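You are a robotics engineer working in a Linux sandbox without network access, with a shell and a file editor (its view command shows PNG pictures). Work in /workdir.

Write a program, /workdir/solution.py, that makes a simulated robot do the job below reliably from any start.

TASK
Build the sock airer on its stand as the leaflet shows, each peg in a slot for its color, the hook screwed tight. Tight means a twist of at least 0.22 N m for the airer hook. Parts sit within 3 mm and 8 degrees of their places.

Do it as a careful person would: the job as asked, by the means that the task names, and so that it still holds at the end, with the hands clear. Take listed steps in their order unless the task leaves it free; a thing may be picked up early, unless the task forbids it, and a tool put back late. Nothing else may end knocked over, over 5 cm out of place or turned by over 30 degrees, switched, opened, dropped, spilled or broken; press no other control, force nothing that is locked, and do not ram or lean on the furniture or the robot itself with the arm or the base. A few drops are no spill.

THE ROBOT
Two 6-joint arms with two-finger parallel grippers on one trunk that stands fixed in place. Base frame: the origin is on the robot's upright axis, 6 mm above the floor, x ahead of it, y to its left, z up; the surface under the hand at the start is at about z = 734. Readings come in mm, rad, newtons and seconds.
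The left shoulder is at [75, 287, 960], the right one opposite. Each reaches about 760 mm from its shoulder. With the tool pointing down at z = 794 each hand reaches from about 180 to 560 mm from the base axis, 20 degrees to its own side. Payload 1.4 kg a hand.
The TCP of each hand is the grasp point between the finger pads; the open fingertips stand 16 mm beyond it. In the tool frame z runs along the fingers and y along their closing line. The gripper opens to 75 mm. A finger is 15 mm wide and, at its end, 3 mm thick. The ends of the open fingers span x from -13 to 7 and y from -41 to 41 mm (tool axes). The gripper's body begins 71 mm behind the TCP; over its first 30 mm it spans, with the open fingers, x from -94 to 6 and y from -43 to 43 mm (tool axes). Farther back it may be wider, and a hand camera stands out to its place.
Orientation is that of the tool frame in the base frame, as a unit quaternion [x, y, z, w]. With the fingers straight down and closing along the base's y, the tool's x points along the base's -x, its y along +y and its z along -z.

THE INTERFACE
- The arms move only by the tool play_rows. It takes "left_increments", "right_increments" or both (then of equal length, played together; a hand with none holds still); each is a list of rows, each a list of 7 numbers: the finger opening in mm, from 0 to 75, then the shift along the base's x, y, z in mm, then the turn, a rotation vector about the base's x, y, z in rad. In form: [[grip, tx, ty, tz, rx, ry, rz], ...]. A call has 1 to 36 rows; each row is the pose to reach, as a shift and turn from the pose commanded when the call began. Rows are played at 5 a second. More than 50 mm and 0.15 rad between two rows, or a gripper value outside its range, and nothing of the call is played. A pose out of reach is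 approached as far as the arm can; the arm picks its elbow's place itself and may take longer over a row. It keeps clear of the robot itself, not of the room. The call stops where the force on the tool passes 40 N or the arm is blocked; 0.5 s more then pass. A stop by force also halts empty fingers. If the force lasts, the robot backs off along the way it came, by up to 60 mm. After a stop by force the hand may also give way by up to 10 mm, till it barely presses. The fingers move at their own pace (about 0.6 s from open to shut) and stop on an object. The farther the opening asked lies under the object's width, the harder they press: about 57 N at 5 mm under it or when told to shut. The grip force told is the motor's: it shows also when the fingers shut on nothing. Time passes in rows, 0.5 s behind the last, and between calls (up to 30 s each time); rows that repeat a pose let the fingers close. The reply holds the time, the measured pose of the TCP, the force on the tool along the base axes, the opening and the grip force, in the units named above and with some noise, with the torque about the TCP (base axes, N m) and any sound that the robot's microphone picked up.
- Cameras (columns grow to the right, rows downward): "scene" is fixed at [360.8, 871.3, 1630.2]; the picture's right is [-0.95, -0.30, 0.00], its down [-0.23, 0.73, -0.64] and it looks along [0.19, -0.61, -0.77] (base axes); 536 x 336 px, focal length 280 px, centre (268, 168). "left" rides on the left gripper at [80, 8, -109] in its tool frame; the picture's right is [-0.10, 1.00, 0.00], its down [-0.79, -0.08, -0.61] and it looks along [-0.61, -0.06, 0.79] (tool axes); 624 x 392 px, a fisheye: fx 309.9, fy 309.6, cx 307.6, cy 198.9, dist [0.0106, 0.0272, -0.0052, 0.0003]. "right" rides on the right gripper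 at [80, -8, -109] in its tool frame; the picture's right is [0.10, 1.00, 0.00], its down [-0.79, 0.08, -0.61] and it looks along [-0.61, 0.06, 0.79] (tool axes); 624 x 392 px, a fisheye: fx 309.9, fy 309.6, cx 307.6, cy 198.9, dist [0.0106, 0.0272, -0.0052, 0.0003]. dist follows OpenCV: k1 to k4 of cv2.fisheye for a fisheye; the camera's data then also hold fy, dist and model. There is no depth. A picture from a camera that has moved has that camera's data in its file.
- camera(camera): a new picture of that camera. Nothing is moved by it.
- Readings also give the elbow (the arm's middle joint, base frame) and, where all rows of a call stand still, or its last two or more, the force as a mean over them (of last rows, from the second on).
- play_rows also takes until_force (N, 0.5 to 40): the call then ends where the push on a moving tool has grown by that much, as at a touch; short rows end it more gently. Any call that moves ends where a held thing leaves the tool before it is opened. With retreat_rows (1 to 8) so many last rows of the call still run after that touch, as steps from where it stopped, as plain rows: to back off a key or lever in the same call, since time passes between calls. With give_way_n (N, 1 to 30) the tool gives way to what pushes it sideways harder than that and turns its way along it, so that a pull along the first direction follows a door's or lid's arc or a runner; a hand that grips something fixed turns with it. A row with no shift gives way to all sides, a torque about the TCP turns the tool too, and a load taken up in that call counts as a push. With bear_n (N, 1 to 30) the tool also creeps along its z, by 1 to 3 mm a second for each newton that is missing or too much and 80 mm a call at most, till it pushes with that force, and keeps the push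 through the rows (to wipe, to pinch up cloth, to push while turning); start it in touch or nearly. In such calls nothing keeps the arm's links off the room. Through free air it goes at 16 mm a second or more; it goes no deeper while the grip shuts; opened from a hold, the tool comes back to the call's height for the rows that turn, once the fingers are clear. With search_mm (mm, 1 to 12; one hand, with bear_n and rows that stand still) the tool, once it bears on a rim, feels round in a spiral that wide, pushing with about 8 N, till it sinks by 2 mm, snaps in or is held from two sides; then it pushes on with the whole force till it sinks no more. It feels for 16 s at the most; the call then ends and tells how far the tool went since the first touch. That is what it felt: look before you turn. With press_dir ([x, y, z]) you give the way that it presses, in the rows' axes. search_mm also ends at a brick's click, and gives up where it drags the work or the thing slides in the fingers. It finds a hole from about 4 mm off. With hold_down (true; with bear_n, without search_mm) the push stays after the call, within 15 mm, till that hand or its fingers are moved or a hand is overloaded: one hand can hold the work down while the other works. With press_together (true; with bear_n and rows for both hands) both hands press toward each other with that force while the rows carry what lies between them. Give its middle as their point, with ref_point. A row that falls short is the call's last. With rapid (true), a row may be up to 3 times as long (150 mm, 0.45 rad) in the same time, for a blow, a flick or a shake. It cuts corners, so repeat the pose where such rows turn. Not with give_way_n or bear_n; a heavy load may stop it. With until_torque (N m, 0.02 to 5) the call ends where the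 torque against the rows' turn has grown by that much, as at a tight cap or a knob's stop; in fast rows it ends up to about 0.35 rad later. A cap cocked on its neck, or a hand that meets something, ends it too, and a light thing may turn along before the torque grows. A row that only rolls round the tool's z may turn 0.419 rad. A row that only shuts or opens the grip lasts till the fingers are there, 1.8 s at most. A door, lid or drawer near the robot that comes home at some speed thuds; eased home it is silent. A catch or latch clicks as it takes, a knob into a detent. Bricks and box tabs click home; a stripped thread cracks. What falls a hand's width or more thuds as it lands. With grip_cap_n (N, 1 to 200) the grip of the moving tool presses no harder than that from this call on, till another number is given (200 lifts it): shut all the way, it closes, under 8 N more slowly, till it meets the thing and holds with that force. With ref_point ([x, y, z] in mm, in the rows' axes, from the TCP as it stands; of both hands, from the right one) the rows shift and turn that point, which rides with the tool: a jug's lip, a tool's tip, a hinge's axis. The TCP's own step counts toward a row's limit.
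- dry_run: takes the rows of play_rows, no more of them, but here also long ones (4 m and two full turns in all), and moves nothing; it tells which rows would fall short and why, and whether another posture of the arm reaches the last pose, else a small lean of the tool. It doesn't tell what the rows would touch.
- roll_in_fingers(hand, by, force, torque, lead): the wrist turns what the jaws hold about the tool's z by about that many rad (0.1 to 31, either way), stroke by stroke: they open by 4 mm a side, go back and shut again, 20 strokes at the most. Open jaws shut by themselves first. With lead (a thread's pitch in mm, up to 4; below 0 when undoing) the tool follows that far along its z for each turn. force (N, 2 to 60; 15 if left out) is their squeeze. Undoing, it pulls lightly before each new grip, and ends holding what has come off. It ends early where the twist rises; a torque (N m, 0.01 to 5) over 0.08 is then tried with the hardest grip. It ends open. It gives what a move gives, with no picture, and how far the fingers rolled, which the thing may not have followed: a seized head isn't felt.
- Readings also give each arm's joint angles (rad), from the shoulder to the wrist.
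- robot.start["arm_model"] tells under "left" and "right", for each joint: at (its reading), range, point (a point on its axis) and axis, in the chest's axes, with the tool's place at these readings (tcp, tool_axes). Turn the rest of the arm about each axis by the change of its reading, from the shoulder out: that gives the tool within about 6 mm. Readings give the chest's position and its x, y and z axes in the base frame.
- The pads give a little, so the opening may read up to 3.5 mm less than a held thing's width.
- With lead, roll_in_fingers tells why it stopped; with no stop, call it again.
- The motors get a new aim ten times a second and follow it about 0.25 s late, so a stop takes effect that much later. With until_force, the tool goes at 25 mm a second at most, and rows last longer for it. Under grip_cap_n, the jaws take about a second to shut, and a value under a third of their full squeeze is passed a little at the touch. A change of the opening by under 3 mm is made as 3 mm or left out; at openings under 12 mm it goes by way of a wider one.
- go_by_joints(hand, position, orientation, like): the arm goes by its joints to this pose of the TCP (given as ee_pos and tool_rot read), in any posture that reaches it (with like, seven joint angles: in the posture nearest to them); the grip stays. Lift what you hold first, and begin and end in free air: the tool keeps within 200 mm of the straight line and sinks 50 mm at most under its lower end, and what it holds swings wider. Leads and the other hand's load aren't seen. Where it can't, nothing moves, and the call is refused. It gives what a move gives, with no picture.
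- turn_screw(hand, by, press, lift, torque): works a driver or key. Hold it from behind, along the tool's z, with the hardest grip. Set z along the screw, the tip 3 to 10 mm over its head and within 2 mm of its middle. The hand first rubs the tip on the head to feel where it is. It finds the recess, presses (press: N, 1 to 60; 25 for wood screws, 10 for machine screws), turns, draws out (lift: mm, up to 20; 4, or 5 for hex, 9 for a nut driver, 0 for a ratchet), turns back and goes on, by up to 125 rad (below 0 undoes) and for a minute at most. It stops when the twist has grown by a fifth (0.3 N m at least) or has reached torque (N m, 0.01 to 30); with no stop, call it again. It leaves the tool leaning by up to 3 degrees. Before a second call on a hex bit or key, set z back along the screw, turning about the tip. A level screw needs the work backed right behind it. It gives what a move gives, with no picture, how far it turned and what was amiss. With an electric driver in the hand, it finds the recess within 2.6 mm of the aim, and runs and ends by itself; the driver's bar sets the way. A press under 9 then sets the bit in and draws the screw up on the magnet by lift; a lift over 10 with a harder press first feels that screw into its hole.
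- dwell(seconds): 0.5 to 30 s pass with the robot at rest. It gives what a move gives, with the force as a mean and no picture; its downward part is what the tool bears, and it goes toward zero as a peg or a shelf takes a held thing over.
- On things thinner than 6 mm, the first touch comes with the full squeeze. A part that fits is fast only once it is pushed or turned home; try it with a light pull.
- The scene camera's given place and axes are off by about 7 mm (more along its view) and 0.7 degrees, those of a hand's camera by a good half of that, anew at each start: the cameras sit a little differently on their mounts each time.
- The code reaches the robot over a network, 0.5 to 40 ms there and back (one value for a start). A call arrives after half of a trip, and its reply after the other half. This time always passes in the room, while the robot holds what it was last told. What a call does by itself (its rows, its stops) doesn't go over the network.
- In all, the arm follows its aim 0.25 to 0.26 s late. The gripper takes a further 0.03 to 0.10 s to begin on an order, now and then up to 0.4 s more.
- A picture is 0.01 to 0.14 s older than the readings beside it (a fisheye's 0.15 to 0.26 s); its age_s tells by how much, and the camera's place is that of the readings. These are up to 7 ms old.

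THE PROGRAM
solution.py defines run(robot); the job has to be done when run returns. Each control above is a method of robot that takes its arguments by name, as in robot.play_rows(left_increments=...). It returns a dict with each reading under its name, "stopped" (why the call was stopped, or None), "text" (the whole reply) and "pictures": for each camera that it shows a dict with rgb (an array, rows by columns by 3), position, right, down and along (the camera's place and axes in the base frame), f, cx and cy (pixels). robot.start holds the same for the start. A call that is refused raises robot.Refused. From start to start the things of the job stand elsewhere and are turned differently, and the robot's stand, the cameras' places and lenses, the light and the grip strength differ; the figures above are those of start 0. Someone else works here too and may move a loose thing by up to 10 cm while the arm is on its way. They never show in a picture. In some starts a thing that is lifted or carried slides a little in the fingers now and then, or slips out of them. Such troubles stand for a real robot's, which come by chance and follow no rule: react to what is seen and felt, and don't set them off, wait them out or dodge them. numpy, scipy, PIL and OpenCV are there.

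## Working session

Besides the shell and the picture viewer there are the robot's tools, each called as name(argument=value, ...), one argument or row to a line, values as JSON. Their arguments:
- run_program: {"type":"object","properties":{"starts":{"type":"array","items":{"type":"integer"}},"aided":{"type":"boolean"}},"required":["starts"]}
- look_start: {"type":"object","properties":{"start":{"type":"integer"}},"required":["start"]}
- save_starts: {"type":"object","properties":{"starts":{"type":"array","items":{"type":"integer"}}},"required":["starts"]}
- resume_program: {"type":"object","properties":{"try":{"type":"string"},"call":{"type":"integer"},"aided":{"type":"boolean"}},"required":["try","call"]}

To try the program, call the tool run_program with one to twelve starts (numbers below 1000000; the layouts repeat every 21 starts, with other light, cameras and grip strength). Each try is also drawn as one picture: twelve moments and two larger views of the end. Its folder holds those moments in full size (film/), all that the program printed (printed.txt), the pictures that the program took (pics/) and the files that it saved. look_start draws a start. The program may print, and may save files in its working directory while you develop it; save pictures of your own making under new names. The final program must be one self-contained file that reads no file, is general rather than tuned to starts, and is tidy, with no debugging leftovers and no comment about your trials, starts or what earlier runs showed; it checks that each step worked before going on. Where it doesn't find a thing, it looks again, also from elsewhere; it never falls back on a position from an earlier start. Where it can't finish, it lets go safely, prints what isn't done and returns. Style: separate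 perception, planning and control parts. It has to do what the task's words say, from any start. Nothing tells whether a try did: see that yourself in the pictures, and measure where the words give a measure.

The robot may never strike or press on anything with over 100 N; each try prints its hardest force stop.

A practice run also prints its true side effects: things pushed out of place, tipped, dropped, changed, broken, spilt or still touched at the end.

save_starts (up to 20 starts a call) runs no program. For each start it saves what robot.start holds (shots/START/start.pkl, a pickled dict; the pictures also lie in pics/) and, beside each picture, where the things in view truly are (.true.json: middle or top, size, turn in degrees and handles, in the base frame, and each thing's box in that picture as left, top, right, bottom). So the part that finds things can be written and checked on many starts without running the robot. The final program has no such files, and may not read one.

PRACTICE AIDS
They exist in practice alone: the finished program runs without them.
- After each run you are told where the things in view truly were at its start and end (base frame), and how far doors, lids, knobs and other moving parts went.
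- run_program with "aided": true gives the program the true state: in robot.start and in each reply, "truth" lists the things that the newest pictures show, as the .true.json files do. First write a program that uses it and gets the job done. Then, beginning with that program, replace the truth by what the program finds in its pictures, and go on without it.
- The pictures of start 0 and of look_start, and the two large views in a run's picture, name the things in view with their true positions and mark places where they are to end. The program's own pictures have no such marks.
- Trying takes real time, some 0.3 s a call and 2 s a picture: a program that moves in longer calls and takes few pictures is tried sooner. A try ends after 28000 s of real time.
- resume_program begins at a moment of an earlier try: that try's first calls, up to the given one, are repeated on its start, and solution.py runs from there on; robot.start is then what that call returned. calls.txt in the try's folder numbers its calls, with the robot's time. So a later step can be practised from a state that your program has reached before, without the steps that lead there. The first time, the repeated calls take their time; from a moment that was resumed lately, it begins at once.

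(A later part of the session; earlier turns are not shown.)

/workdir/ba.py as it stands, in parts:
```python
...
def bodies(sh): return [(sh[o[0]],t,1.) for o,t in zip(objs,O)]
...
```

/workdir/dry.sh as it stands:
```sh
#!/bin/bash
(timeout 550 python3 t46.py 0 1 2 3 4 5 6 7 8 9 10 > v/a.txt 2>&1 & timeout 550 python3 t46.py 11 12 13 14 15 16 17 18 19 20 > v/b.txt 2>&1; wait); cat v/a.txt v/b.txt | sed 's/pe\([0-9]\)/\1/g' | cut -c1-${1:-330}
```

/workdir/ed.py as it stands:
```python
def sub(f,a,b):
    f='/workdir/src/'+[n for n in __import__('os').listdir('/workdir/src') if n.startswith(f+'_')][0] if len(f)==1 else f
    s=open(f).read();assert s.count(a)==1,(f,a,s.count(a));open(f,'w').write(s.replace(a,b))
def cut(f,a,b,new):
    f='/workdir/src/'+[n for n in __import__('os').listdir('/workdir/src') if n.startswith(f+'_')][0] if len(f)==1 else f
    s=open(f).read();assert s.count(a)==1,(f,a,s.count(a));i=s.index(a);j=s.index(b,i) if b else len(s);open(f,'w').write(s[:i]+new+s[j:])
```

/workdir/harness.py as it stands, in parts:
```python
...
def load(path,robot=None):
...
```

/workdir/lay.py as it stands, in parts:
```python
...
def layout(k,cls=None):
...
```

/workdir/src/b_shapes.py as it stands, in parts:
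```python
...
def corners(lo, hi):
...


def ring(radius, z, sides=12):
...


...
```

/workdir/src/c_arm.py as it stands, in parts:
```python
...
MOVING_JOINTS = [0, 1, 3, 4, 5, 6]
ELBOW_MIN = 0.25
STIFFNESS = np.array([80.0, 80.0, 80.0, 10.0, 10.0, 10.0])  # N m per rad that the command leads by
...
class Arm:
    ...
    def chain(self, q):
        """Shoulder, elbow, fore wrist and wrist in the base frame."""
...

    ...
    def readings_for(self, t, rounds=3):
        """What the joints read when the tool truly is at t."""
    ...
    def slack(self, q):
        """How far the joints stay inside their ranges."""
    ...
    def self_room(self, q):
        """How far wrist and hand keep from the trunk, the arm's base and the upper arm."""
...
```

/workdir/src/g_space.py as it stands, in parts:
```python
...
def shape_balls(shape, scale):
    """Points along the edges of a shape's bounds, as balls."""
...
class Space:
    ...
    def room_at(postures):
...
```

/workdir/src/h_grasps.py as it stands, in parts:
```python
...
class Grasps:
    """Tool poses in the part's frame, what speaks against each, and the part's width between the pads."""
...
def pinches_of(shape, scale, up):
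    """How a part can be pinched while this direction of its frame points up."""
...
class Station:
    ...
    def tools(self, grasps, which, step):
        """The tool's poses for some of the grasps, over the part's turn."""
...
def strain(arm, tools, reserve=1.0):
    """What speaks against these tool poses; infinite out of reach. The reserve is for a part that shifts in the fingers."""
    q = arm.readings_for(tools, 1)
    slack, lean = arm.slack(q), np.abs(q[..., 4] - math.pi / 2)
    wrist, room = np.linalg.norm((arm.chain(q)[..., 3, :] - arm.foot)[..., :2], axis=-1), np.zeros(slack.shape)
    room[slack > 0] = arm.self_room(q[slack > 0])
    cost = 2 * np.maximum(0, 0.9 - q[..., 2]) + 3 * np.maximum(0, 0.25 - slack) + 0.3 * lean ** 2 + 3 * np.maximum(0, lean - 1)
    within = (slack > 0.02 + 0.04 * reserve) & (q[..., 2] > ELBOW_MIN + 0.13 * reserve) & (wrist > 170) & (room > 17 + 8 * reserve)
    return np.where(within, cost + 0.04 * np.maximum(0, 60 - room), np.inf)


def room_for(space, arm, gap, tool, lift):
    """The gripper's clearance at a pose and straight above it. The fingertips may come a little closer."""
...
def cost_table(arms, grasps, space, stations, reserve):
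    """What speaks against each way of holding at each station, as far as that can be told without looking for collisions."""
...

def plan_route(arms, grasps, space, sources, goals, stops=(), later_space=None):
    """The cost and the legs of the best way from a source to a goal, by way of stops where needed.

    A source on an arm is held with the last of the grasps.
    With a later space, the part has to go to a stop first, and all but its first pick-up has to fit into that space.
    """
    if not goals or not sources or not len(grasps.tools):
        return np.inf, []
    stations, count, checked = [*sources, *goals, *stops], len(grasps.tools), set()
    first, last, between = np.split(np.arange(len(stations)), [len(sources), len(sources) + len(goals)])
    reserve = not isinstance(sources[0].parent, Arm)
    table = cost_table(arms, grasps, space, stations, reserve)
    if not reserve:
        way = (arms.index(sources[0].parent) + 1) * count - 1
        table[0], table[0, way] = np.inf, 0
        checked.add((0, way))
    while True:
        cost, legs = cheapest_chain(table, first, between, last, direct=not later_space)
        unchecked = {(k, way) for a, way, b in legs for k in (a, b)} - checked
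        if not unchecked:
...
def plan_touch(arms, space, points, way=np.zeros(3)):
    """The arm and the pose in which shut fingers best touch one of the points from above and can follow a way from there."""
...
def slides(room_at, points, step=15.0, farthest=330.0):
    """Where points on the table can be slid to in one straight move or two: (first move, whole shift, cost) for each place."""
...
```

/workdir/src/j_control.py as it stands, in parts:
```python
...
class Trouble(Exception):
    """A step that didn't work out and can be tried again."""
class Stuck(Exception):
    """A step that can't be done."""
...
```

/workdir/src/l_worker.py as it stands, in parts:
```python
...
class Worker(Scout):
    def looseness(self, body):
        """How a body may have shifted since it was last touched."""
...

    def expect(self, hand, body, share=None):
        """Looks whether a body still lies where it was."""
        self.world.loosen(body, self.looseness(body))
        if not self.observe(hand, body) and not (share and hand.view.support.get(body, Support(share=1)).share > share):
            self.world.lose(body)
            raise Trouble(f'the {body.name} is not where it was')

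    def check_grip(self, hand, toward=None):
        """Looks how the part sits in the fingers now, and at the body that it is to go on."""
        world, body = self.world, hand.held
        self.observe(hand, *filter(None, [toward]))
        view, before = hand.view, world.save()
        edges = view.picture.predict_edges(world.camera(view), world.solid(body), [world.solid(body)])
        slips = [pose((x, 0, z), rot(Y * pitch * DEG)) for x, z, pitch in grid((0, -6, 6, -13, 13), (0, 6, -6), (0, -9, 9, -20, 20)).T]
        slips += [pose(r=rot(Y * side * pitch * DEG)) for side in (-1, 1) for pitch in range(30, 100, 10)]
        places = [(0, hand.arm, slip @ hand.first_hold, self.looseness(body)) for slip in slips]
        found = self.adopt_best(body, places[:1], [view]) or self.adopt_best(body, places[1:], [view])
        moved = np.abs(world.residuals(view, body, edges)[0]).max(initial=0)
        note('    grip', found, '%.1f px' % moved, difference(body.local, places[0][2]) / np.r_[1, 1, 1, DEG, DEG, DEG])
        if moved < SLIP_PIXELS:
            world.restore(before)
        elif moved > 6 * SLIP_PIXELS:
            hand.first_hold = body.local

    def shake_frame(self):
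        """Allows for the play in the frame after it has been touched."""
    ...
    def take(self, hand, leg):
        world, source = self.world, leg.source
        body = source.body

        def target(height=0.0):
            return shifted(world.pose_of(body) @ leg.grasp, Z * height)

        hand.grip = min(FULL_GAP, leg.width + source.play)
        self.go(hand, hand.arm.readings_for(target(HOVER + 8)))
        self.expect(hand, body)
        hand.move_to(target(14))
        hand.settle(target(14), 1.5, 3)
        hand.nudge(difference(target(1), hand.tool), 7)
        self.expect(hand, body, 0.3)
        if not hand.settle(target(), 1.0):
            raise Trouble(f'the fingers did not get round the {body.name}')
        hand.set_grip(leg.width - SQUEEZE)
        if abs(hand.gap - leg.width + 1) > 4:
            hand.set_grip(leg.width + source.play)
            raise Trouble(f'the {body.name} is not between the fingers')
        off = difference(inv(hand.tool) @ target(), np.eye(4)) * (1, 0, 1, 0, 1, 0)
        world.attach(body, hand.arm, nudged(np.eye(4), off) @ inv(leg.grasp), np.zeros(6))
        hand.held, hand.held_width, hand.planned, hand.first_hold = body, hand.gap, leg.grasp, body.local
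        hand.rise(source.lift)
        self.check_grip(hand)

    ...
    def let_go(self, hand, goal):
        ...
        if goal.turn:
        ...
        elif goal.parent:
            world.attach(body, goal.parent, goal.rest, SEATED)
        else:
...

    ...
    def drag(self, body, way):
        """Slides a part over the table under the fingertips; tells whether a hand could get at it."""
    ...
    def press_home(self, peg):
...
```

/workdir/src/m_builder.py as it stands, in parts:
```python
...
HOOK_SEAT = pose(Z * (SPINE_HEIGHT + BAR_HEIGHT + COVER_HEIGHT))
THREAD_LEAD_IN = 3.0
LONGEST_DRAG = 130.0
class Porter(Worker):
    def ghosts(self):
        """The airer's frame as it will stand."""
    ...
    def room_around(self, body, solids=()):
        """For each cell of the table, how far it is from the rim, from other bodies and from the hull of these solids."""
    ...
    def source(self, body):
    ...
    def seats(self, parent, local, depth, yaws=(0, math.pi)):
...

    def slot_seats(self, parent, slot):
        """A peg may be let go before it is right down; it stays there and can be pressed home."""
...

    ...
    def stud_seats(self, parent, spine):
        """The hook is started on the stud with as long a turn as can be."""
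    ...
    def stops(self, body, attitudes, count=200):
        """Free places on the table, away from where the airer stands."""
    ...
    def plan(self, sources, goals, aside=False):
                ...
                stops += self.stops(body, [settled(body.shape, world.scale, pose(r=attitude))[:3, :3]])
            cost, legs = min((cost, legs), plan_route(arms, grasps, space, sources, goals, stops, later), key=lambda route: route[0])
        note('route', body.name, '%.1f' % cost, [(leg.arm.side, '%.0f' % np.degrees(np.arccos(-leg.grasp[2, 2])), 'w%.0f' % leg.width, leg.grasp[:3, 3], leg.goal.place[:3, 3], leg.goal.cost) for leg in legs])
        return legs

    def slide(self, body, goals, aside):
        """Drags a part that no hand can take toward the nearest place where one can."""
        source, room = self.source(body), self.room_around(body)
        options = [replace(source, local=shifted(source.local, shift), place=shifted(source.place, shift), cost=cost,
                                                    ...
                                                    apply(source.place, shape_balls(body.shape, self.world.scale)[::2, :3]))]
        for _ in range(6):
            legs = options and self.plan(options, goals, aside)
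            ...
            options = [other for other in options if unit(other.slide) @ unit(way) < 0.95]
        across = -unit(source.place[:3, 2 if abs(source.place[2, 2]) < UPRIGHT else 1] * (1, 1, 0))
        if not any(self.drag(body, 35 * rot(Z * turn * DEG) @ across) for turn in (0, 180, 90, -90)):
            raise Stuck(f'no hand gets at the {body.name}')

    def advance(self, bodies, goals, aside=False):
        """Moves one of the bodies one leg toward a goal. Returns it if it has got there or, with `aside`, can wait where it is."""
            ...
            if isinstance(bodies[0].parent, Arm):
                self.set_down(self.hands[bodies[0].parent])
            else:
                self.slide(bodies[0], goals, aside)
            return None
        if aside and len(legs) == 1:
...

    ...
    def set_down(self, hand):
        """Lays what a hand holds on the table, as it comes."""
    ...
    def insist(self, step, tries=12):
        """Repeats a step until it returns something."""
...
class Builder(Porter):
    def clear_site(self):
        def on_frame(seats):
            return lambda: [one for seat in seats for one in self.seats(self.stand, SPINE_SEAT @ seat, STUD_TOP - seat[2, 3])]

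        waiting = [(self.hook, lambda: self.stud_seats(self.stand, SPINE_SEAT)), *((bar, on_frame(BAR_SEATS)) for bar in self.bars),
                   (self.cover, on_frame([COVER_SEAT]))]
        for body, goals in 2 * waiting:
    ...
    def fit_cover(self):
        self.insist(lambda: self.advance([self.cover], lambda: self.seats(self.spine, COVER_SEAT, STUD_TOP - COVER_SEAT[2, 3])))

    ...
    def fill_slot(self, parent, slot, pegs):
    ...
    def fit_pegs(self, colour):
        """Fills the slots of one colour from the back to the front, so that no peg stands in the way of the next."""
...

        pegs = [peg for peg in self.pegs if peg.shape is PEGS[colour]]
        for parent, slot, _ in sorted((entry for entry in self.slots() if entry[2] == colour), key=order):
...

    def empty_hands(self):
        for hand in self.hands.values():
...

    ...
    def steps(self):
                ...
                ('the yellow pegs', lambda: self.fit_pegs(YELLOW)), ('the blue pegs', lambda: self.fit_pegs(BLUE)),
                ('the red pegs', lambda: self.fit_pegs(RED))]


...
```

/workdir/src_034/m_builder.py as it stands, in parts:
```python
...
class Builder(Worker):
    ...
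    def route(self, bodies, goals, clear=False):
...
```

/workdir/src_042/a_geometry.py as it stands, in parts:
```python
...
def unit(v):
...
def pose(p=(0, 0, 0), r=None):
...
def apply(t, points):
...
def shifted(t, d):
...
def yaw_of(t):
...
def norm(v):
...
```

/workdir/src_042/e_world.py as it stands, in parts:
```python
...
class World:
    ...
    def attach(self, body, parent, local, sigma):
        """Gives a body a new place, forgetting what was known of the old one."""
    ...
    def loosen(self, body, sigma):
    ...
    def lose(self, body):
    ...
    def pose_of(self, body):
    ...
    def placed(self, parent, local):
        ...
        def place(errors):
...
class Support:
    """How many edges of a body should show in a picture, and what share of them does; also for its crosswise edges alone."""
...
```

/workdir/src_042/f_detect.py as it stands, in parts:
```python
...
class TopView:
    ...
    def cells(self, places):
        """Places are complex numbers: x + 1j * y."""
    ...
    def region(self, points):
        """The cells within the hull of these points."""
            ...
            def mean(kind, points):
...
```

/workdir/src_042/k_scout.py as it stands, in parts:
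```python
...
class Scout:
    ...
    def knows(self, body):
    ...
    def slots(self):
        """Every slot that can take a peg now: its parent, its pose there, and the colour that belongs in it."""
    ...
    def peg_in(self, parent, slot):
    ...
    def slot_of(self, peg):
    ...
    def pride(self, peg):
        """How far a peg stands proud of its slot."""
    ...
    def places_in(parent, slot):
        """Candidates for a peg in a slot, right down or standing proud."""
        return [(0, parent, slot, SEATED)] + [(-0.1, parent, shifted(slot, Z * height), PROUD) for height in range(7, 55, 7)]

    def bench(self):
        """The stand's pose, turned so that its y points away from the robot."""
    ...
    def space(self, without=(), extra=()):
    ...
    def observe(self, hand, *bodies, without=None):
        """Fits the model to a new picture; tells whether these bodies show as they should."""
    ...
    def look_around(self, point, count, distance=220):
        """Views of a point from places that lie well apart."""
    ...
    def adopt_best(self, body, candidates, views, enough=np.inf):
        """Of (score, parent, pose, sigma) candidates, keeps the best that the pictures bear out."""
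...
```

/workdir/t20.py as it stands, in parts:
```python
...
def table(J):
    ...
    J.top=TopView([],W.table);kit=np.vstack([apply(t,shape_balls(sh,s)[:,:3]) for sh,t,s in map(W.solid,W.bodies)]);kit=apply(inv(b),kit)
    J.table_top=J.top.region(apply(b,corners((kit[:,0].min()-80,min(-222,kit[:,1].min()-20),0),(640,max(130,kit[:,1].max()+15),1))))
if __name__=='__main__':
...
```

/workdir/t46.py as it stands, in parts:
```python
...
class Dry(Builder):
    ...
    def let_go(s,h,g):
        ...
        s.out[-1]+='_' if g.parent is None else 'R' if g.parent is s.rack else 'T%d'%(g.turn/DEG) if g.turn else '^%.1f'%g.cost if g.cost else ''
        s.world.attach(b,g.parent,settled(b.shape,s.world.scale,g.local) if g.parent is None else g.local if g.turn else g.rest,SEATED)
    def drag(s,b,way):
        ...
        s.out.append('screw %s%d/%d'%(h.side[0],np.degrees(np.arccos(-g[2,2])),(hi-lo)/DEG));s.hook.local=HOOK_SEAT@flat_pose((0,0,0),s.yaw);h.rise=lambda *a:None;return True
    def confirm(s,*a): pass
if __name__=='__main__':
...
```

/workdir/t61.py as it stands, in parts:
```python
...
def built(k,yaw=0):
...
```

View /workdir/v/m.png

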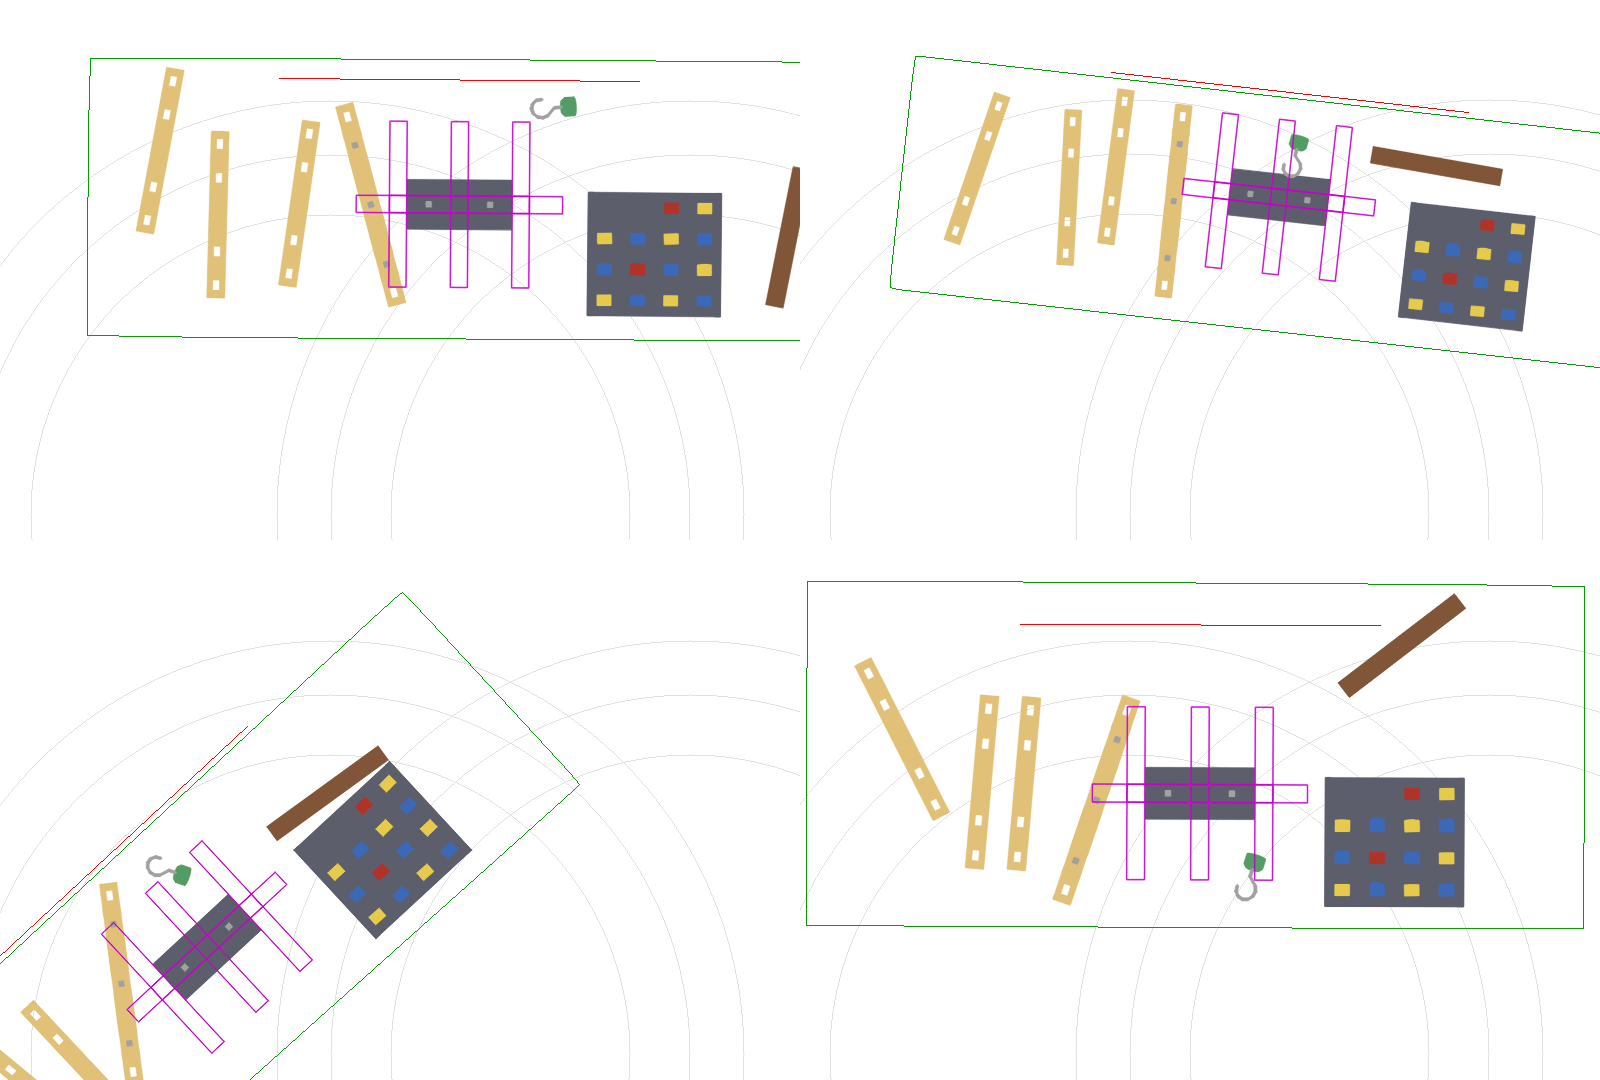

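```bash
cd /workdir && cat > t62.py <<'E'
from t20 import *
import sys
J,W=layout(14,Builder);table(J);arms=list(J.hands)
def ok(G,sp,st):
    T=cost_table(arms,G,sp,st,1);out={}
    for i,w in np.argwhere(np.isfinite(T)):
        a,g=divmod(w,len(G.tools))
        if room_for(sp,arms[a],G.widths[g]+st[i].play,st[i].tools(G,[g],.3)[0,0],st[i].lift)>2: out.setdefault(w,[]).append(i)
    return out
def show(G,o): return ' '.join('%s%d/%d%s:%d'%('lr'[w//len(G.tools)],G.tools[w%len(G.tools)][0,3],np.degrees(np.arcsin(G.tools[w%len(G.tools)][0,2])),'+-'[int(G.tools[w%len(G.tools)][1,1]<0)],len(v)) for w,v in sorted(o.items()))
b=J.cover;G=Grasps.of(pinches_of(COVER,W.scale,Z));sp=J.space([b]);lat=J.space([b],J.ghosts())
g=ok(G,lat,J.seats(J.stand,SPINE_SEAT@COVER_SEAT,21));print('goal',show(G,g))
s=ok(G,sp,[J.source(b)]);print('src',len(s))
for n in (200,1000):
  st=J.stops(b,[np.eye(3)],n);o=ok(G,lat,st);print(len(st),[(st[i].place[:2,3].round(),round(yaw_of(st[i].place)/DEG)) for w in g for i in o.get(w,[])][:10])
E
python3 t62.py; ls shots/14/pics
```

```text
goal l-70/-39+:1 l-56/-39+:1 l-77/39-:1 l-72/63+:1 l-69/55+:1 l-43/-39+:1 l-64/39-:1 l-58/63+:1 l-55/55+:1 l-29/-39+:1 l-50/39-:1 l-42/55+:1 l-35/31-:1 l-37/39-:1 l-24/39-:1 l24/-39+:1 l35/-31+:1 l37/-39+:1 l42/-55-:1 l50/-39+:1 l58/-63-:1 l55/-55-:1 l29/39-:1 l64/-39+:1 l72/-63-:1 l69/-55-:1 l43/39-:1 l77/-39+:1 l56/39-:1 l70/39-:1 r-126/63+:1 r-123/55+:1 r-118/39-:1 r-120/47-:1 r-112/63+:1 r-109/55+:1 r-104/39-:1 r-107/47-:1 r-99/63+:1 r-96/55+:1 r-91/39-:1 r-93/47-:1 r-85/63+:1 r-82/55+:1 r-72/63+:1 r-58/63+:1 r58/-63-:1 r72/-63-:1 r85/-63-:1 r82/-55-:1 r91/-39+:1 r93/-47+:1 r99/-63-:1 r96/-55-:1 r104/-39+:1 r107/-47+:1 r112/-63-:1 r109/-55-:1 r118/-39+:1 r120/-47+:1 r126/-63-:1 r123/-55-:1
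src 103
200 []
1000 []
000_left.json
000_left.png
000_left.true.json
000_right.json
000_right.png
000_right.true.json
000_scene.json
000_scene.png
000_scene.true.json
```

View /workdir/shots/14/pics/000_scene.png

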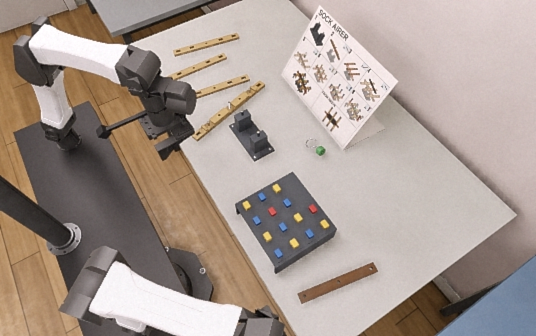

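```bash
cd /workdir && cat >> t62.py <<'E'
print(show(G,{w:v for w,v in s.items() if abs(G.tools[w%len(G.tools)][0,2])>.5}))
src=J.source(b)
for w in g:
    a,i=divmod(w,len(G.tools))
    if a:
        t=src.place@G.tools[i];q=arms[1].readings_for(t[None],1)[0]
        if arms[1].slack(q)>-0.3: print(show(G,{w:[1]}),np.degrees(q),arms[1].self_room(q).round(),room_for(sp,arms[1],40,t,22).round(),arms[1].chain(q)[3])
E
sed -i 's/for n in (200,1000):/for n in ():/' t62.py; python3 t62.py | tail -n +3
```

```text
r-97/-39-:1 r-99/-31-:1 r-83/-39-:1 r-85/-31-:1 r-70/-39-:1 r-72/-31-:1 r-56/-39-:1 r-59/-31-:1 r-43/-39-:1 r-45/-31-:1 r-29/-39-:1 r-32/-31-:1 r-13/-47-:1 r-16/-39-:1 r-18/-31-:1 r0/-47-:1 r-2/-39-:1 r-5/-31-:1 r13/-47-:1 r10/-39-:1 r8/-31-:1 r26/-47-:1 r24/-39-:1 r21/-31-:1 r39/-47-:1 r37/-39-:1 r35/-31-:1 r53/-47-:1 r50/-39-:1 r48/-31-:1 r66/-47-:1 r64/-39-:1 r62/-31-:1 r80/-47-:1 r77/-39-:1 r75/-31-:1 r93/-47-:1 r91/-39-:1 r89/-31-:1 r107/-47-:1 r104/-39-:1 r102/-31-:1 r120/-47-:1 r118/-39-:1 r115/-31-:1
r58/-63-:1 [-24.5  44.3 141.9 -69.6  78.   -5.7] 76.0 -33.0 [ 336.2 -426.1  865.6]
r72/-63-:1 [-25.1  43.9 145.  -72.2  77.5  -6. ] 64.0 -33.0 [ 323.  -423.5  865.6]
r85/-63-:1 [-25.8  43.6 148.  -74.9  76.9  -6.3] 52.0 -33.0 [ 309.8 -420.9  865.6]
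r82/-55-:1 [-24.9  36.7 143.7 -55.6  78.7  -7.5] 86.0 -11.0 [ 329.4 -424.8  884.1]
r99/-63-:1 [-26.5  43.6 151.  -77.7  76.3  -6.7] 41.0 -33.0 [ 296.6 -418.2  865.6]
r96/-55-:1 [-25.5  35.9 146.8 -57.8  78.2  -7.9] 75.0 -11.0 [ 316.2 -422.2  884.1]
r112/-63-:1 [-27.3  43.7 153.9 -80.6  75.5  -7. ] 30.0 -33.0 [ 283.4 -415.6  865.6]
r109/-55-:1 [-26.2  35.1 149.9 -60.1  77.6  -8.3] 65.0 -11.0 [ 303.  -419.6  884.1]
r126/-63-:1 [-28.2  44.1 156.7 -83.7  74.7  -7.4] 19.0 -33.0 [ 270.2 -413.   865.6]
r123/-55-:1 [-27.   34.6 152.9 -62.4  77.   -8.8] 55.0 -11.0 [ 289.8 -416.9  884.1]
```

```bash
cd /workdir && cat >> t62.py <<'E'
for st in J.seats(J.stand,SPINE_SEAT@COVER_SEAT,21):
  for i,t in enumerate(G.tools):
    if t[0,3]>105 and t[1,1]<0 and t[0,2]<-.6:
      for h in (0,21,43):
        q=arms[1].readings_for(shifted(st.place@t,Z*h)[None],1)[0]
        if abs(q[5])<2.2 and q[2]>-.3: print(show(G,{i+len(G.tools):[1]}),h,np.degrees(q))
b0=J.bench()
for right in (700,740):
  J.table_top=J.top.region(apply(b0,corners((-650,-222,0),(right,250,1))))
  for n in (200,1000):
    st=J.stops(b,[np.eye(3)],n);o=ok(G,lat,st);print(right,len(st),{(*st[i].place[:2,3].round().tolist(),round(yaw_of(st[i].place)/DEG)) for w in g for i in o.get(w,[])})
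E
python3 t62.py | tail -n +14; python3 - <<'E'
import json
for k in (14,):
    t=json.load(open(f'/workdir/shots/{k}/pics/000_scene.true.json'));t=t.get('things',t) if isinstance(t,dict) else t
    print([(x['name'],x.get('centre'),x.get('size')) for x in t if 'peg' not in x['name']])
E
```

```text
r112/-63-:1 0 [ 15.4  61.5  54.4  35.   30.1 -57. ]
r112/-63-:1 21 [ 15.4  60.2  52.   38.7  30.1 -57. ]
r112/-63-:1 43 [ 15.4  59.3  48.7  42.9  30.1 -57. ]
r109/-55-:1 0 [ 17.4  64.6  43.5  47.6  37.8 -60. ]
r109/-55-:1 21 [ 17.4  64.2  39.5  52.   37.8 -60. ]
r109/-55-:1 43 [ 17.4  64.8  33.2  57.6  37.8 -60. ]
r107/-47-:1 0 [ 19.6  71.9  25.2  62.3  45.6 -61.4]
r107/-47-:1 21 [ 19.6  75.7  12.7  71.   45.6 -61.4]
r107/-47-:1 43 [ 19.6  74.7  10.   74.7  45.6 -61.4]
r126/-63-:1 0 [ 14.   61.   55.   37.1  29.4 -59.5]
r126/-63-:1 21 [ 14.   59.8  52.6  40.7  29.4 -59.5]
r126/-63-:1 43 [ 14.   58.9  49.2  45.   29.4 -59.5]
r123/-55-:1 0 [ 16.1  63.7  45.1  48.6  37.3 -62.1]
r123/-55-:1 21 [ 16.1  63.2  41.2  52.9  37.3 -62.1]
r123/-55-:1 43 [ 16.1  63.6  35.4  58.3  37.3 -62.1]
r120/-47-:1 0 [ 18.3  69.2  30.2  61.1  45.2 -63.1]
r120/-47-:1 21 [ 18.3  73.1  17.6  69.8  45.2 -63.1]
r120/-47-:1 43 [ 18.3  74.   11.2  75.5  45.2 -63.1]
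r118/-39-:1 0 [ 20.6  78.1   9.7  75.6  53.  -63.4]
r118/-39-:1 21 [ 20.6  77.1   7.3  79.1  53.  -63.4]
r118/-39-:1 43 [ 20.6  76.3   4.3  82.9  53.  -63.4]
700 200 set()
700 1000 set()
740 200 set()
740 1000 set()
[('airer spine', [572.0, 232.0, 768.0], [345.0, 29.0, 48.0]), ('cross bar', [573.0, 351.0, 750.0], [277.0, 29.0, 12.0]), ('cross bar', [554.0, 486.0, 750.0], [277.0, 29.0, 12.0]), ('cross bar', [660.0, 583.0, 750.0], [277.0, 29.0, 12.0]), ('cover strip', [522.0, -463.0, 749.0], [234.0, 29.0, 10.0])]
```

```bash
cd /workdir && cat > e.py <<'E'
from ed import *
sub('l','world.attach(body, goal.parent, goal.rest, SEATED)','world.attach(body, goal.parent, goal.rest, SEATED if goal.depth else ON_TABLE)')
sub('m','''    def slot_seats(self, parent, slot):''','''    def cover_seats(self, parent, spine):
        """A cover that can't be put on at one go is laid on the bars beside its seat, where it can be taken anew in any way."""
        seats = self.seats(parent, spine @ COVER_SEAT, STUD_TOP - COVER_SEAT[2, 3])
        for offset in (-PERCH, PERCH) if self.cover.parent is not self.spine else ():
            seats += [replace(seat, cost=REGRASP_COST + 3) for seat in self.seats(parent, spine @ shifted(COVER_SEAT, Y * offset), 0)]
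        return seats

    def slot_seats(self, parent, slot):''')
sub('m','THREAD_LEAD_IN = 3.0','THREAD_LEAD_IN, PERCH = 3.0, 55.0')
sub('m','''        def on_frame(seats):
            return lambda: [one for seat in seats for one in self.seats(self.stand, SPINE_SEAT @ seat, STUD_TOP - seat[2, 3])]

        waiting = [(self.hook, lambda: self.stud_seats(self.stand, SPINE_SEAT)), *((bar, on_frame(BAR_SEATS)) for bar in self.bars),
                   (self.cover, on_frame([COVER_SEAT]))]''','''        """Moves the loose parts to where they can be taken from once the frame stands over the table."""
        def bar_seats():
            return [one for seat in BAR_SEATS for one in self.seats(self.stand, SPINE_SEAT @ seat, STUD_TOP - seat[2, 3])]

        waiting = [(self.hook, lambda: self.stud_seats(self.stand, SPINE_SEAT)), *((bar, bar_seats) for bar in self.bars),
                   (self.cover, lambda: self.cover_seats(self.stand, SPINE_SEAT))]''')
sub('m','''        self.insist(lambda: self.advance([self.cover], lambda: self.seats(self.spine, COVER_SEAT, STUD_TOP - COVER_SEAT[2, 3])))''',
'''        cover = self.cover
        self.insist(lambda: self.advance([cover], lambda: self.cover_seats(self.spine, np.eye(4))) and abs(cover.local[1, 3]) < PERCH / 2)''')
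cut('m','''        source, room = self.source(body), self.room_around(body)''','''        for _ in range(6):''','''        def room_at(points):
            return room[self.top.cells(points[..., :2] @ (1, 1j))]

        def promise(way):
            return np.minimum(room_at(outline + way), 40).mean() - 0.3 * min(norm(outline.mean(0) + way - arm.foot) for arm in self.hands)

        source, room = self.source(body), self.room_around(body)
        outline = apply(source.place, shape_balls(body.shape, self.world.scale)[::2, :3])
        options = [replace(source, local=shifted(source.local, shift), place=shifted(source.place, shift), cost=cost,
                           slide=first * min(1, LONGEST_DRAG / norm(first))) for first, shift, cost in slides(room_at, outline)]
''')
sub('m','''        across = -unit(source.place[:3, 2 if abs(source.place[2, 2]) < UPRIGHT else 1] * (1, 1, 0))
        if not any(self.drag(body, 35 * rot(Z * turn * DEG) @ across) for turn in (0, 180, 90, -90)):''',
'''        if not any(self.drag(body, way) for way in sorted(ring(35, 0, 8), key=promise)[:3:-1]):''')
sub('m','min(norm(outline.mean(0) + way - arm.foot) for','min(norm((outline.mean(0) + way - arm.foot)[:2]) for')
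sub('m','''                self.set_down(self.hands[bodies[0].parent])
            else:''','''                self.set_down(self.hands[bodies[0].parent])
            elif bodies[0].parent:
                raise Stuck(f'no hand gets the {bodies[0].name} to its place')
            else:''')
sub('t20.py','(640,max(','(max(640,kit[:,0].max()+140),max(')
E
python3 e.py; ./dry.sh 420
```

```text
0 22s lho4_ rco24_ | lsp16_ rsp48 | lcr32 lcr32 lcr40 | rco48 | lho44T135 screw l32/138 | l39^2.8 l48 l59^3.1 l47x r28 l20 r36 | l52^2.8 l56^3.1 l49^2.5 l36 l60 r27 | r48 l51x |
1 26s lho44_ lcr16_ rco48_ | lsp16 | lcr16 lcr16 lcr48 | rco40 | lho12T175 screw l12/191 | l28 l44 l36 r41 r14 l20 r15 | l49^2.8 l35 r44 r31 l44 r17 | r20 r16R l24 |
2 26s rho12_ | lsp16 | lcr16 lcr16 lcr24 | rco48 | rho44T100 screw l12/191 | l20 l28 l45 l16 r16 l40 | l20 l36 l31 l16 r14 r49x | r21 l44 |
3 30s lho12_ lho36_ DRAGcr(0,-35)l DRAGcr(0,-35)l DRAGcr(0,-35)l lco32_ | lsp16 | lcr16 lcr0 lcr16 | lco24 | lho8T175 screw l12/191 | l20 l19 l16 l1^3.1 l4 l20 | l16 l20 l19 l16^3.1 l17 l13 | l17 l17 |
4 20s lho0_ lho40_ | lsp16 | lcr16 lcr16 lcr16 | rco40 | lho4T175 screw l12/191 | l20 l31 l43 l16 r20 r15 l16 | l53x l20 l36 l16 r14 r52x | r24 l43 |
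5 31s rho36_ DRAGco(-33,-125)r | lsp8 | lcr16 lcr16 lcr40 | rco48 | rho44T70 screw l12/191 | l25 l31 l25 l46 r35 r16R l20 | l33^3.1 l35 l46 l19 r23 l32 | r41 r17R l16 |
6 14s lho36_ | lsp16 | lcr24 lcr32 lcr32 | rco48 | lho12T175 screw l12/191 | l23 l27 l28 l46 l42 r16R l20 | l35 l36 l38 l31 r23 l50 | r34 r18R l16 |
7 24s lho48_ DRAGco(0,30)r lco48_ | lsp0 | lcr16 lcr16 lcr16 | lco16 | lho4T175 screw l12/191 | l23 l43 l35 l55 r27 r14 l16 | l36 l28 l45 r36 r16 r58x | r48 r12R l24 |
8 26s DRAGho(-51,29)l lho36_ lcr32_ | lsp16 | lcr24 lcr24 lcr40 | rco48 | lho12T175 screw l12/191 | l28 l35 l29 l45 l46 r15R l20 | l42 l35 l43 l20 l37 l49 | l31x r41 |
9 30s rho20_ rho16_ | lsp32 | lcr16 lcr16 lcr32 | rco40 | rho44T100 screw l12/191 | l28 r37 l35 r36 r15 l55 | l41^2.8 r43 l45 r26 r15 r48x | r21 r16R l24 |
10 28s lho36_ DRAGco(-45,0)r | lsp16 | lcr16 lcr16 lcr32 | rco48 | lho4T175 screw l12/191 | l24 l19 l28 l45 l39 r24 l20 | l36 l28 l37 l20 r24 l29 | r33 r18R l12 |
11 34s DRAGho(-65,-112)l rho12_ rcr24_ | lsp16 | lcr24 rcr24 lcr32 | rco24 | rho44T135 screw l12/191 | l28 l47 r28 r22 r16 r45x | l41 r37 l49^2.5 r15 r15 r33 | r16 r15R l32 |
12 32s rho16_ rho36_ | lsp0 | lcr16 lcr16 lcr16 | rco48^6.0 lco8 | rho44T70 screw l12/191 | l29 l44 l36 l59 r35 r16R l24 | l40 l38 l44 l51 r26 r59x^2.8 | l50x r52 |
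13 24s rho12_ rco24_ | lsp48 | lcr32 lcr24 lcr40 | rco48 | rho44T100 screw l44/126 | r16 l48^3.1 r16 l40 r42 r42 r24 r23 l32 | l57^3.1 r15 l48^2.5 r51^2.8 r32 r49 r16 | r35 r12R l64x |
14 86s DRAGho(-35,0)r DRAGho(-35,0)r DRAGho(-24,-24)r DRAGho(-35,0)r DRAGho(-35,0)r DRAGho(0,15)r DRAGho(-12,7)r DRAGho(-130,0)r lho48_ | lsp48 | lcr32 lcr32 lcr48 | rco48^6.0 lco32 | lho32T70 screw l44/132 | l56^3.1 l36 r26 r52^2.8 r45 r33 r28x l28 | l56^3.1 STUCK no hand gets the peg to its place l68x r38x |
15 33s lho8_ lho40_ rcr16_ | lsp40 | lcr24 rcr24 lcr24 | rco24 | lho12T175 screw l12/191 | l27 r27 l48 r23 r15 r45 | l36 l37 r36 r16 r16 r37 | r16 r12R l32 |
16 53s DRAGho(31,115)NO DRAGho(0,-90)r rho48_ DRAGco(-7,-28)r DRAGco(-14,3)r DRAGco(-31,-115)r rco16_ | lsp16_ rsp48 | lcr32 lcr40 lcr48 | rco48 | lho36T70 screw l48/120 | r20 l48^3.1 l60^3.1 r49 r45 r20 l28 r27 | l56^3.1 r19 l52^2.8 r57^3.1 r45 r20 r58x | r53 r20R l48x |
17 35s lho4_ lho48_ | lsp8 | lcr16 lcr0 lcr32 | lco48 | lho4T175 screw l12/191 | l18 l29 l20 l18 l23 l45 | l14 l21 l27 l20 l18 l29 | l17 l27 |
18 42s rho16_ rcr40_ lco48_ | lsp16 | lcr16 lcr16 rcr48_ lcr16 | lco16 | rho44T100 screw l12/191 | l24 l39 l36 r40 l55 r15 | l36^2.3 l44 l45 r29 l47 r11 | r24 r16R l20 |
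19 17s lho36_ lcr32_ | lsp32 | lcr16 lcr40 lcr32 | rco40 | lho28T100 screw l40/150 | r64x l39 r36 r27 r14 r47 | l53^3.1 r15 l44 r45 r17 r16 r44 | r24 r12R l48 |
20 16s rho44_ lco48_ | lsp16 | lcr16 lcr16 lcr24 | rco24 | rho28T70 screw l12/191 | l24 l32 l47 r31 l32 r16 | l36 l44 l44 r23 l24 l42 | l36 r15 |
```

```bash
cd /workdir && cat > t63.py <<'E'
from t61 import *
J,W=built(14,14.);arms=list(J.hands);G=Grasps.of(pinches_of(PEGS[BLUE],W.scale,Z))
ys=iter(p for p in J.pegs if p.shape is PEGS[YELLOW])
for parent,slot,col in J.slots():
    if col==YELLOW: W.attach(next(ys),parent,slot,SEATED)
def ok(G,sp,st):
    T=cost_table(arms,G,sp,st,1);out={}
    for i,w in np.argwhere(np.isfinite(T)):
        a,g=divmod(w,len(G.tools));t=st[i].tools(G,[g],.3)[0,0];k=(arms[a].side[0]+'x'*int(G.widths[g]>19*W.scale),round(np.degrees(np.arcsin(-t[2,0]))))
        out[k]=max(out.get(k,-99),room_for(sp,arms[a],G.widths[g]+st[i].play,t,st[i].lift))
    return ' '.join('%s%d:%.0f'%(*k,v) for k,v in sorted(out.items()) if k[1]>50 and len(k[0])==1)
for parent,slot,col in J.slots():
    if col!=YELLOW: print(col,W.placed(parent,slot)[:2,3].round(),'full' if J.peg_in(parent,slot) else '',ok(G,J.space(),J.slot_seats(parent,slot) if W.placed(parent,slot)[0,3]>650 else J.seats(parent,slot,61)))
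E
python3 t63.py
```

```text
None [ 417. -156.]  l52:-10 l56:-4 l60:-9 l64:-3 r52:-13 r56:-20 r60:-21 r64:-31
None [ 417. -211.] full l52:4 l56:2 l60:2 l64:2 r52:5 r56:3 r60:1 r64:1
None [ 416. -267.]  l56:3 l60:1 l64:1 r52:5 r56:5
None [ 416. -322.] full r52:1
None [ 468. -157.] full l52:-16 l56:-11 l60:-13 l64:-11 r52:1 r56:-10 r60:-21 r64:-31
None [ 468. -212.] full l56:0 l60:-0 l64:-0 r52:5 r56:3 r60:1 r64:1
None [ 467. -267.] full l64:1 r52:5 r56:5
None [ 467. -322.]  r52:-13
None [ 519. -157.]  l60:-13 l64:-11 r52:-13 r56:-21 r60:-21 r64:-31
None [ 519. -212.] full r52:5 r56:3 r60:1 r64:1
None [ 518. -268.]  
None [ 518. -323.] full 
None [ 570. -268.] full 
None [ 569. -323.]  
6 [694.  84.]  l52:4 l56:3 l60:0 l64:-8
6 [693. -18.]  l64:-8 r60:1 r64:-8
6 [695. 187.]  l52:22 l56:12 l60:1 l64:-8
7 [575. -66.]  r56:6 r60:2 r64:-8
6 [459.  86.]  l52:6 l56:6 l60:6 l64:6 r52:6 r56:6 r60:6 r64:6
6 [458. -16.]  l52:6 l56:6 l60:6 l64:6 r52:6 r56:6 r60:6 r64:6
6 [460. 188.]  l52:6 l56:6 l60:6 l64:6 r64:6
7 [578. 237.]  
```

```bash
cd /workdir && cat > e.py <<'E'
from ed import *
sub('c','ELBOW_MIN = 0.25','ELBOW_MIN = 0.2')
sub('h','ELBOW_MIN + 0.13 * reserve','ELBOW_MIN + 0.18 * reserve')
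sub('h','stops=(), later_space=None):','stops=(), later_space=None, reserve=1.0):')
sub('h','''    reserve = not isinstance(sources[0].parent, Arm)
''','''    reserve *= not isinstance(sources[0].parent, Arm)
''')
sub('m','''            cost, legs = min((cost, legs), plan_route(arms, grasps, space, sources, goals, stops, later), key=lambda route: route[0])
''','''            cost, legs = min((cost, legs), plan_route(arms, grasps, space, sources, goals, stops, later), key=lambda route: route[0])
            if not legs and isinstance(body.parent, Body):
                cost, legs = plan_route(arms, grasps, space, sources, goals, stops, reserve=0.5)
''')
E
python3 e.py; (python3 t46.py 14 14 | head -1 & python3 t46.py 13 16; wait) | cut -c1-500
```

```text
13 31s rho12_ rco24_ | lsp48 | lcr32 lcr24 lcr40 | rco48 | rho44T100 screw l44/126 | rpe16 lpe48^3.1 rpe16 lpe40 rpe42 rpe42 rpe24 rpe23 lpe32 | lpe57^3.1 rpe15 lpe48^2.5 rpe51^2.8 rpe32 rpe49 rpe16 | rpe35 rpe12R lpe64x |
16 63s DRAGho(31,115)NO DRAGho(0,-90)r rho48_ DRAGco(-7,-28)r DRAGco(-14,3)r DRAGco(-31,-115)r rco8_ | lsp16_ rsp48 | lcr32 lcr40 lcr48 | rco48 | lho36T70 screw l48/120 | rpe20 lpe48^3.1 lpe60^3.1 rpe49 rpe45 rpe20 lpe28 rpe27 | lpe56^3.1 rpe19 lpe52^2.8 rpe57^3.1 rpe45 rpe20 rpe58x | rpe53 rpe20R lpe48x |
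14 112s DRAGho(-35,0)r DRAGho(-35,0)r DRAGho(-24,-24)r DRAGho(-35,0)r DRAGho(-35,0)r DRAGho(0,15)r DRAGho(-12,7)r DRAGho(-130,0)r lho48_ | lsp48 | lcr32 lcr32 lcr48 | rco48^6.0 lco32 | lho32T70 screw l44/132 | lpe56^3.1 lpe36 rpe26 rpe52^2.8 rpe45 rpe33 rpe28x lpe28 | lpe56^3.1 rpe60^3.1 rpe23 lpe48^2.5 rpe40 rpe24 rpe63x | lpe68x rpe38x |Traceback (most recent call last):
  File "/workdir/t46.py", line 29, in <module>
    print(k,'%.0fs'%(time.time()-t),*J.out,flush=True)
    ~~~~~^^^^^^^^^^^^^^^^^^^^^^^^^^^^^^^^^^^^^^^^^^^^^
BrokenPipeError: [Errno 32] Broken pipe
Exception ignored on flushing sys.stdout:
BrokenPipeError: [Errno 32] Broken pipe
```

```bash
cd /workdir && grep -h checkpoint runs/04[01]_*/log.txt; for r in runs/041_* runs/008_start{0,1,2,3,4,5,6}; do echo $r $(stat -c %w $r | cut -c12-19) $(ls -t --time-style=full-iso -l $r | sed -n 2p | awk '{print $7}' | cut -c1-8); done; cat > e.py <<'E'
from ed import *
cut('l','''    def expect(self''','''    def check_grip''','''    def expect(self, hand, body, share=None):
        """Looks whether a body still lies where it was. Where little of it shows, this share of its edges will do."""
        self.world.loosen(body, self.looseness(body))
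        if not self.observe(hand, body):
            support = hand.view.support.get(body, Support())
            if not share or support.share < share and support.count > 20:
                self.world.lose(body)
                raise Trouble(f'the {body.name} is not where it was')

''')
sub('l','''        self.expect(hand, body)
''','''        self.expect(hand, body, 0.35 if body.parent else None)
''')
sub('k','''        return [(0, parent, slot, SEATED)] + [(-0.1, parent, shifted(slot, Z * height), PROUD) for height in range(7, 55, 7)]''',
'''        proud = [slot @ pose(r=rot(Y * lean * DEG)) @ pose(Z * height) for height in range(7, 55, 7) for lean in (0, -12, 12)[:1 + 2 * (height > 20)]]
        return [(0, parent, slot, SEATED)] + [(-0.1, parent, place, PROUD) for place in proud]''')
cut('m','''        pegs = [peg for peg in self.pegs if peg.shape is PEGS[colour]]''','''    def empty_hands''','''        slots = [entry[:2] for entry in sorted(self.slots(), key=order) if entry[2] == colour]
        present = [self.peg_in(*slot) for slot in slots]
        spare = [peg for peg in self.pegs if peg.shape is PEGS[colour] and peg not in present]
        for slot, there in zip(slots, present):
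            pegs = [there] if there else spare
            try:
                if pegs:
                    pegs.remove(self.insist(lambda: self.fill_slot(*slot, pegs), 16))
            except Stuck as reason:
                print(f'Leaving a slot for later: {reason}')
                self.empty_hands()
                spare = [peg for peg in spare if self.knows(peg) and peg.parent]

    def open_slots(self):
        """Looks the airer over, and counts the slots without a peg of their colour right down."""
        world = self.world
        self.shake_frame()
        views = [view for x in (-80, 80) for view in self.look_around(apply(self.bench(), (x, 0, POST_TOP + STUD_TOP)), 3)]
        for peg in self.pegs:
            if self.knows(peg) and peg.parent and peg.root is self.stand:
                places = self.places_in(peg.parent, self.slot_of(peg))
                world.lose(peg)
                note('inspected', self.adopt_best(peg, places, views, enough=0.8), peg.local[:3, 3])
        pegs = [(self.peg_in(parent, slot), colour) for parent, slot, colour in self.slots() if colour]
        return sum(not peg or peg.shape is not PEGS[colour] or self.pride(peg) > SEAT_TOLERANCE for peg, colour in pegs)

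    def make_good(self):
        for attempt in range(3):
            count = self.open_slots()
            if not count:
                return
            for colour in PEGS if attempt < 2 else ():
                self.fit_pegs(colour)
        raise Stuck(f'{count} of the slots lack their peg')

''')
sub('m','''('the red pegs', lambda: self.fit_pegs(RED))]''','''('the red pegs', lambda: self.fit_pegs(RED)), ('every peg seen in its slot', self.make_good)]''')
sub('t46.py','g.local if g.turn else g.rest,SEATED)','g.local,SEATED)')
sub('t46.py','    def confirm','''    def press_home(s,peg):
        p=plan_touch(list(s.hands),s.space([peg]),[apply(s.world.pose_of(peg),Z*CAP[2]*s.world.scale)],-Z*s.pride(peg));s.out[-1]+='P%s%d'%(p[0].side[0],np.degrees(np.arccos(-p[1][2,2]))) if p else 'NOPRESS'
        peg.local=s.slot_of(peg)
    def open_slots(s): return 0
    def confirm''')
E
python3 e.py;  (python3 t46.py 14 19 3 & python3 t46.py 13 16 0; wait) | cut -d'|' -f 6- | cut -c1-500
```

```text
checkpoint end call 1479 cpu 263
checkpoint end call 742 cpu 141
runs/041_start0 10:27:38 11:20:32
runs/041_start2 10:27:37 10:54:08
runs/041_start25 10:27:50 10:54:57
runs/041_start27 10:27:49 10:42:31
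runs/008_start0
runs/008_start1 07:06:37 04:11:56
runs/008_start2
runs/008_start3 07:06:37 04:11:59
runs/008_start4
runs/008_start5
runs/008_start6
 rpe16 lpe48^3.1Pl47 rpe16 lpe40 rpe42 rpe42 rpe24 rpe23 lpe32 | lpe57^3.1Pl52 rpe15 lpe48^2.5Pl52 rpe51^2.8Pr52 rpe32 rpe49 rpe16 | rpe35 rpe12R lpe64x | |
 rpe20 lpe48^3.1Pl47 lpe60^3.1Pl46 rpe49 rpe45 rpe20 lpe28 rpe27 | lpe56^3.1Pl52 rpe19 lpe52^2.8Pl52 rpe57^3.1Pr58 rpe45 rpe20 rpe58x | rpe53 rpe20R lpe48x | |
 lpe56^3.1Pl34 lpe36 rpe26 rpe52^2.8Pr52 rpe45 rpe33 rpe28x lpe28 | lpe56^3.1Pl46 rpe60^3.1Pr64 rpe23 lpe48^2.5Pl52 rpe40 rpe24 rpe63x | lpe68x rpe38x | |
 lpe39^2.8Pl42 lpe48 lpe59^3.1Pl40 lpe47x rpe28 lpe20 rpe36 | lpe52^2.8Pl52 lpe56^3.1Pr58 lpe49^2.5Pl46 lpe36 lpe60 rpe27 | rpe48 lpe51x | |
 rpe64x lpe39 rpe36 rpe27 rpe14 rpe47 | lpe53^3.1Pl46 rpe15 lpe44 rpe45 rpe17 rpe16 rpe44 | rpe24 rpe12R lpe48 | |
 lpe20 lpe19 lpe16 lpe1^3.1Pl30 lpe4 lpe20 | lpe16 lpe20 lpe19 lpe16^3.1NOPRESS lpe17 lpe13 | lpe17 lpe17 | |stat: cannot statx 'runs/008_start0': No such file or directory
ls: cannot access 'runs/008_start0': No such file or directory
stat: cannot statx 'runs/008_start2': No such file or directory
ls: cannot access 'runs/008_start2': No such file or directory
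stat: cannot statx 'runs/008_start4': No such file or directory
ls: cannot access 'runs/008_start4': No such file or directory
stat: cannot statx 'runs/008_start5': No such file or directory
ls: cannot access 'runs/008_start5': No such file or directory
stat: cannot statx 'runs/008_start6': No such file or directory
ls: cannot access 'runs/008_start6': No such file or directory
```

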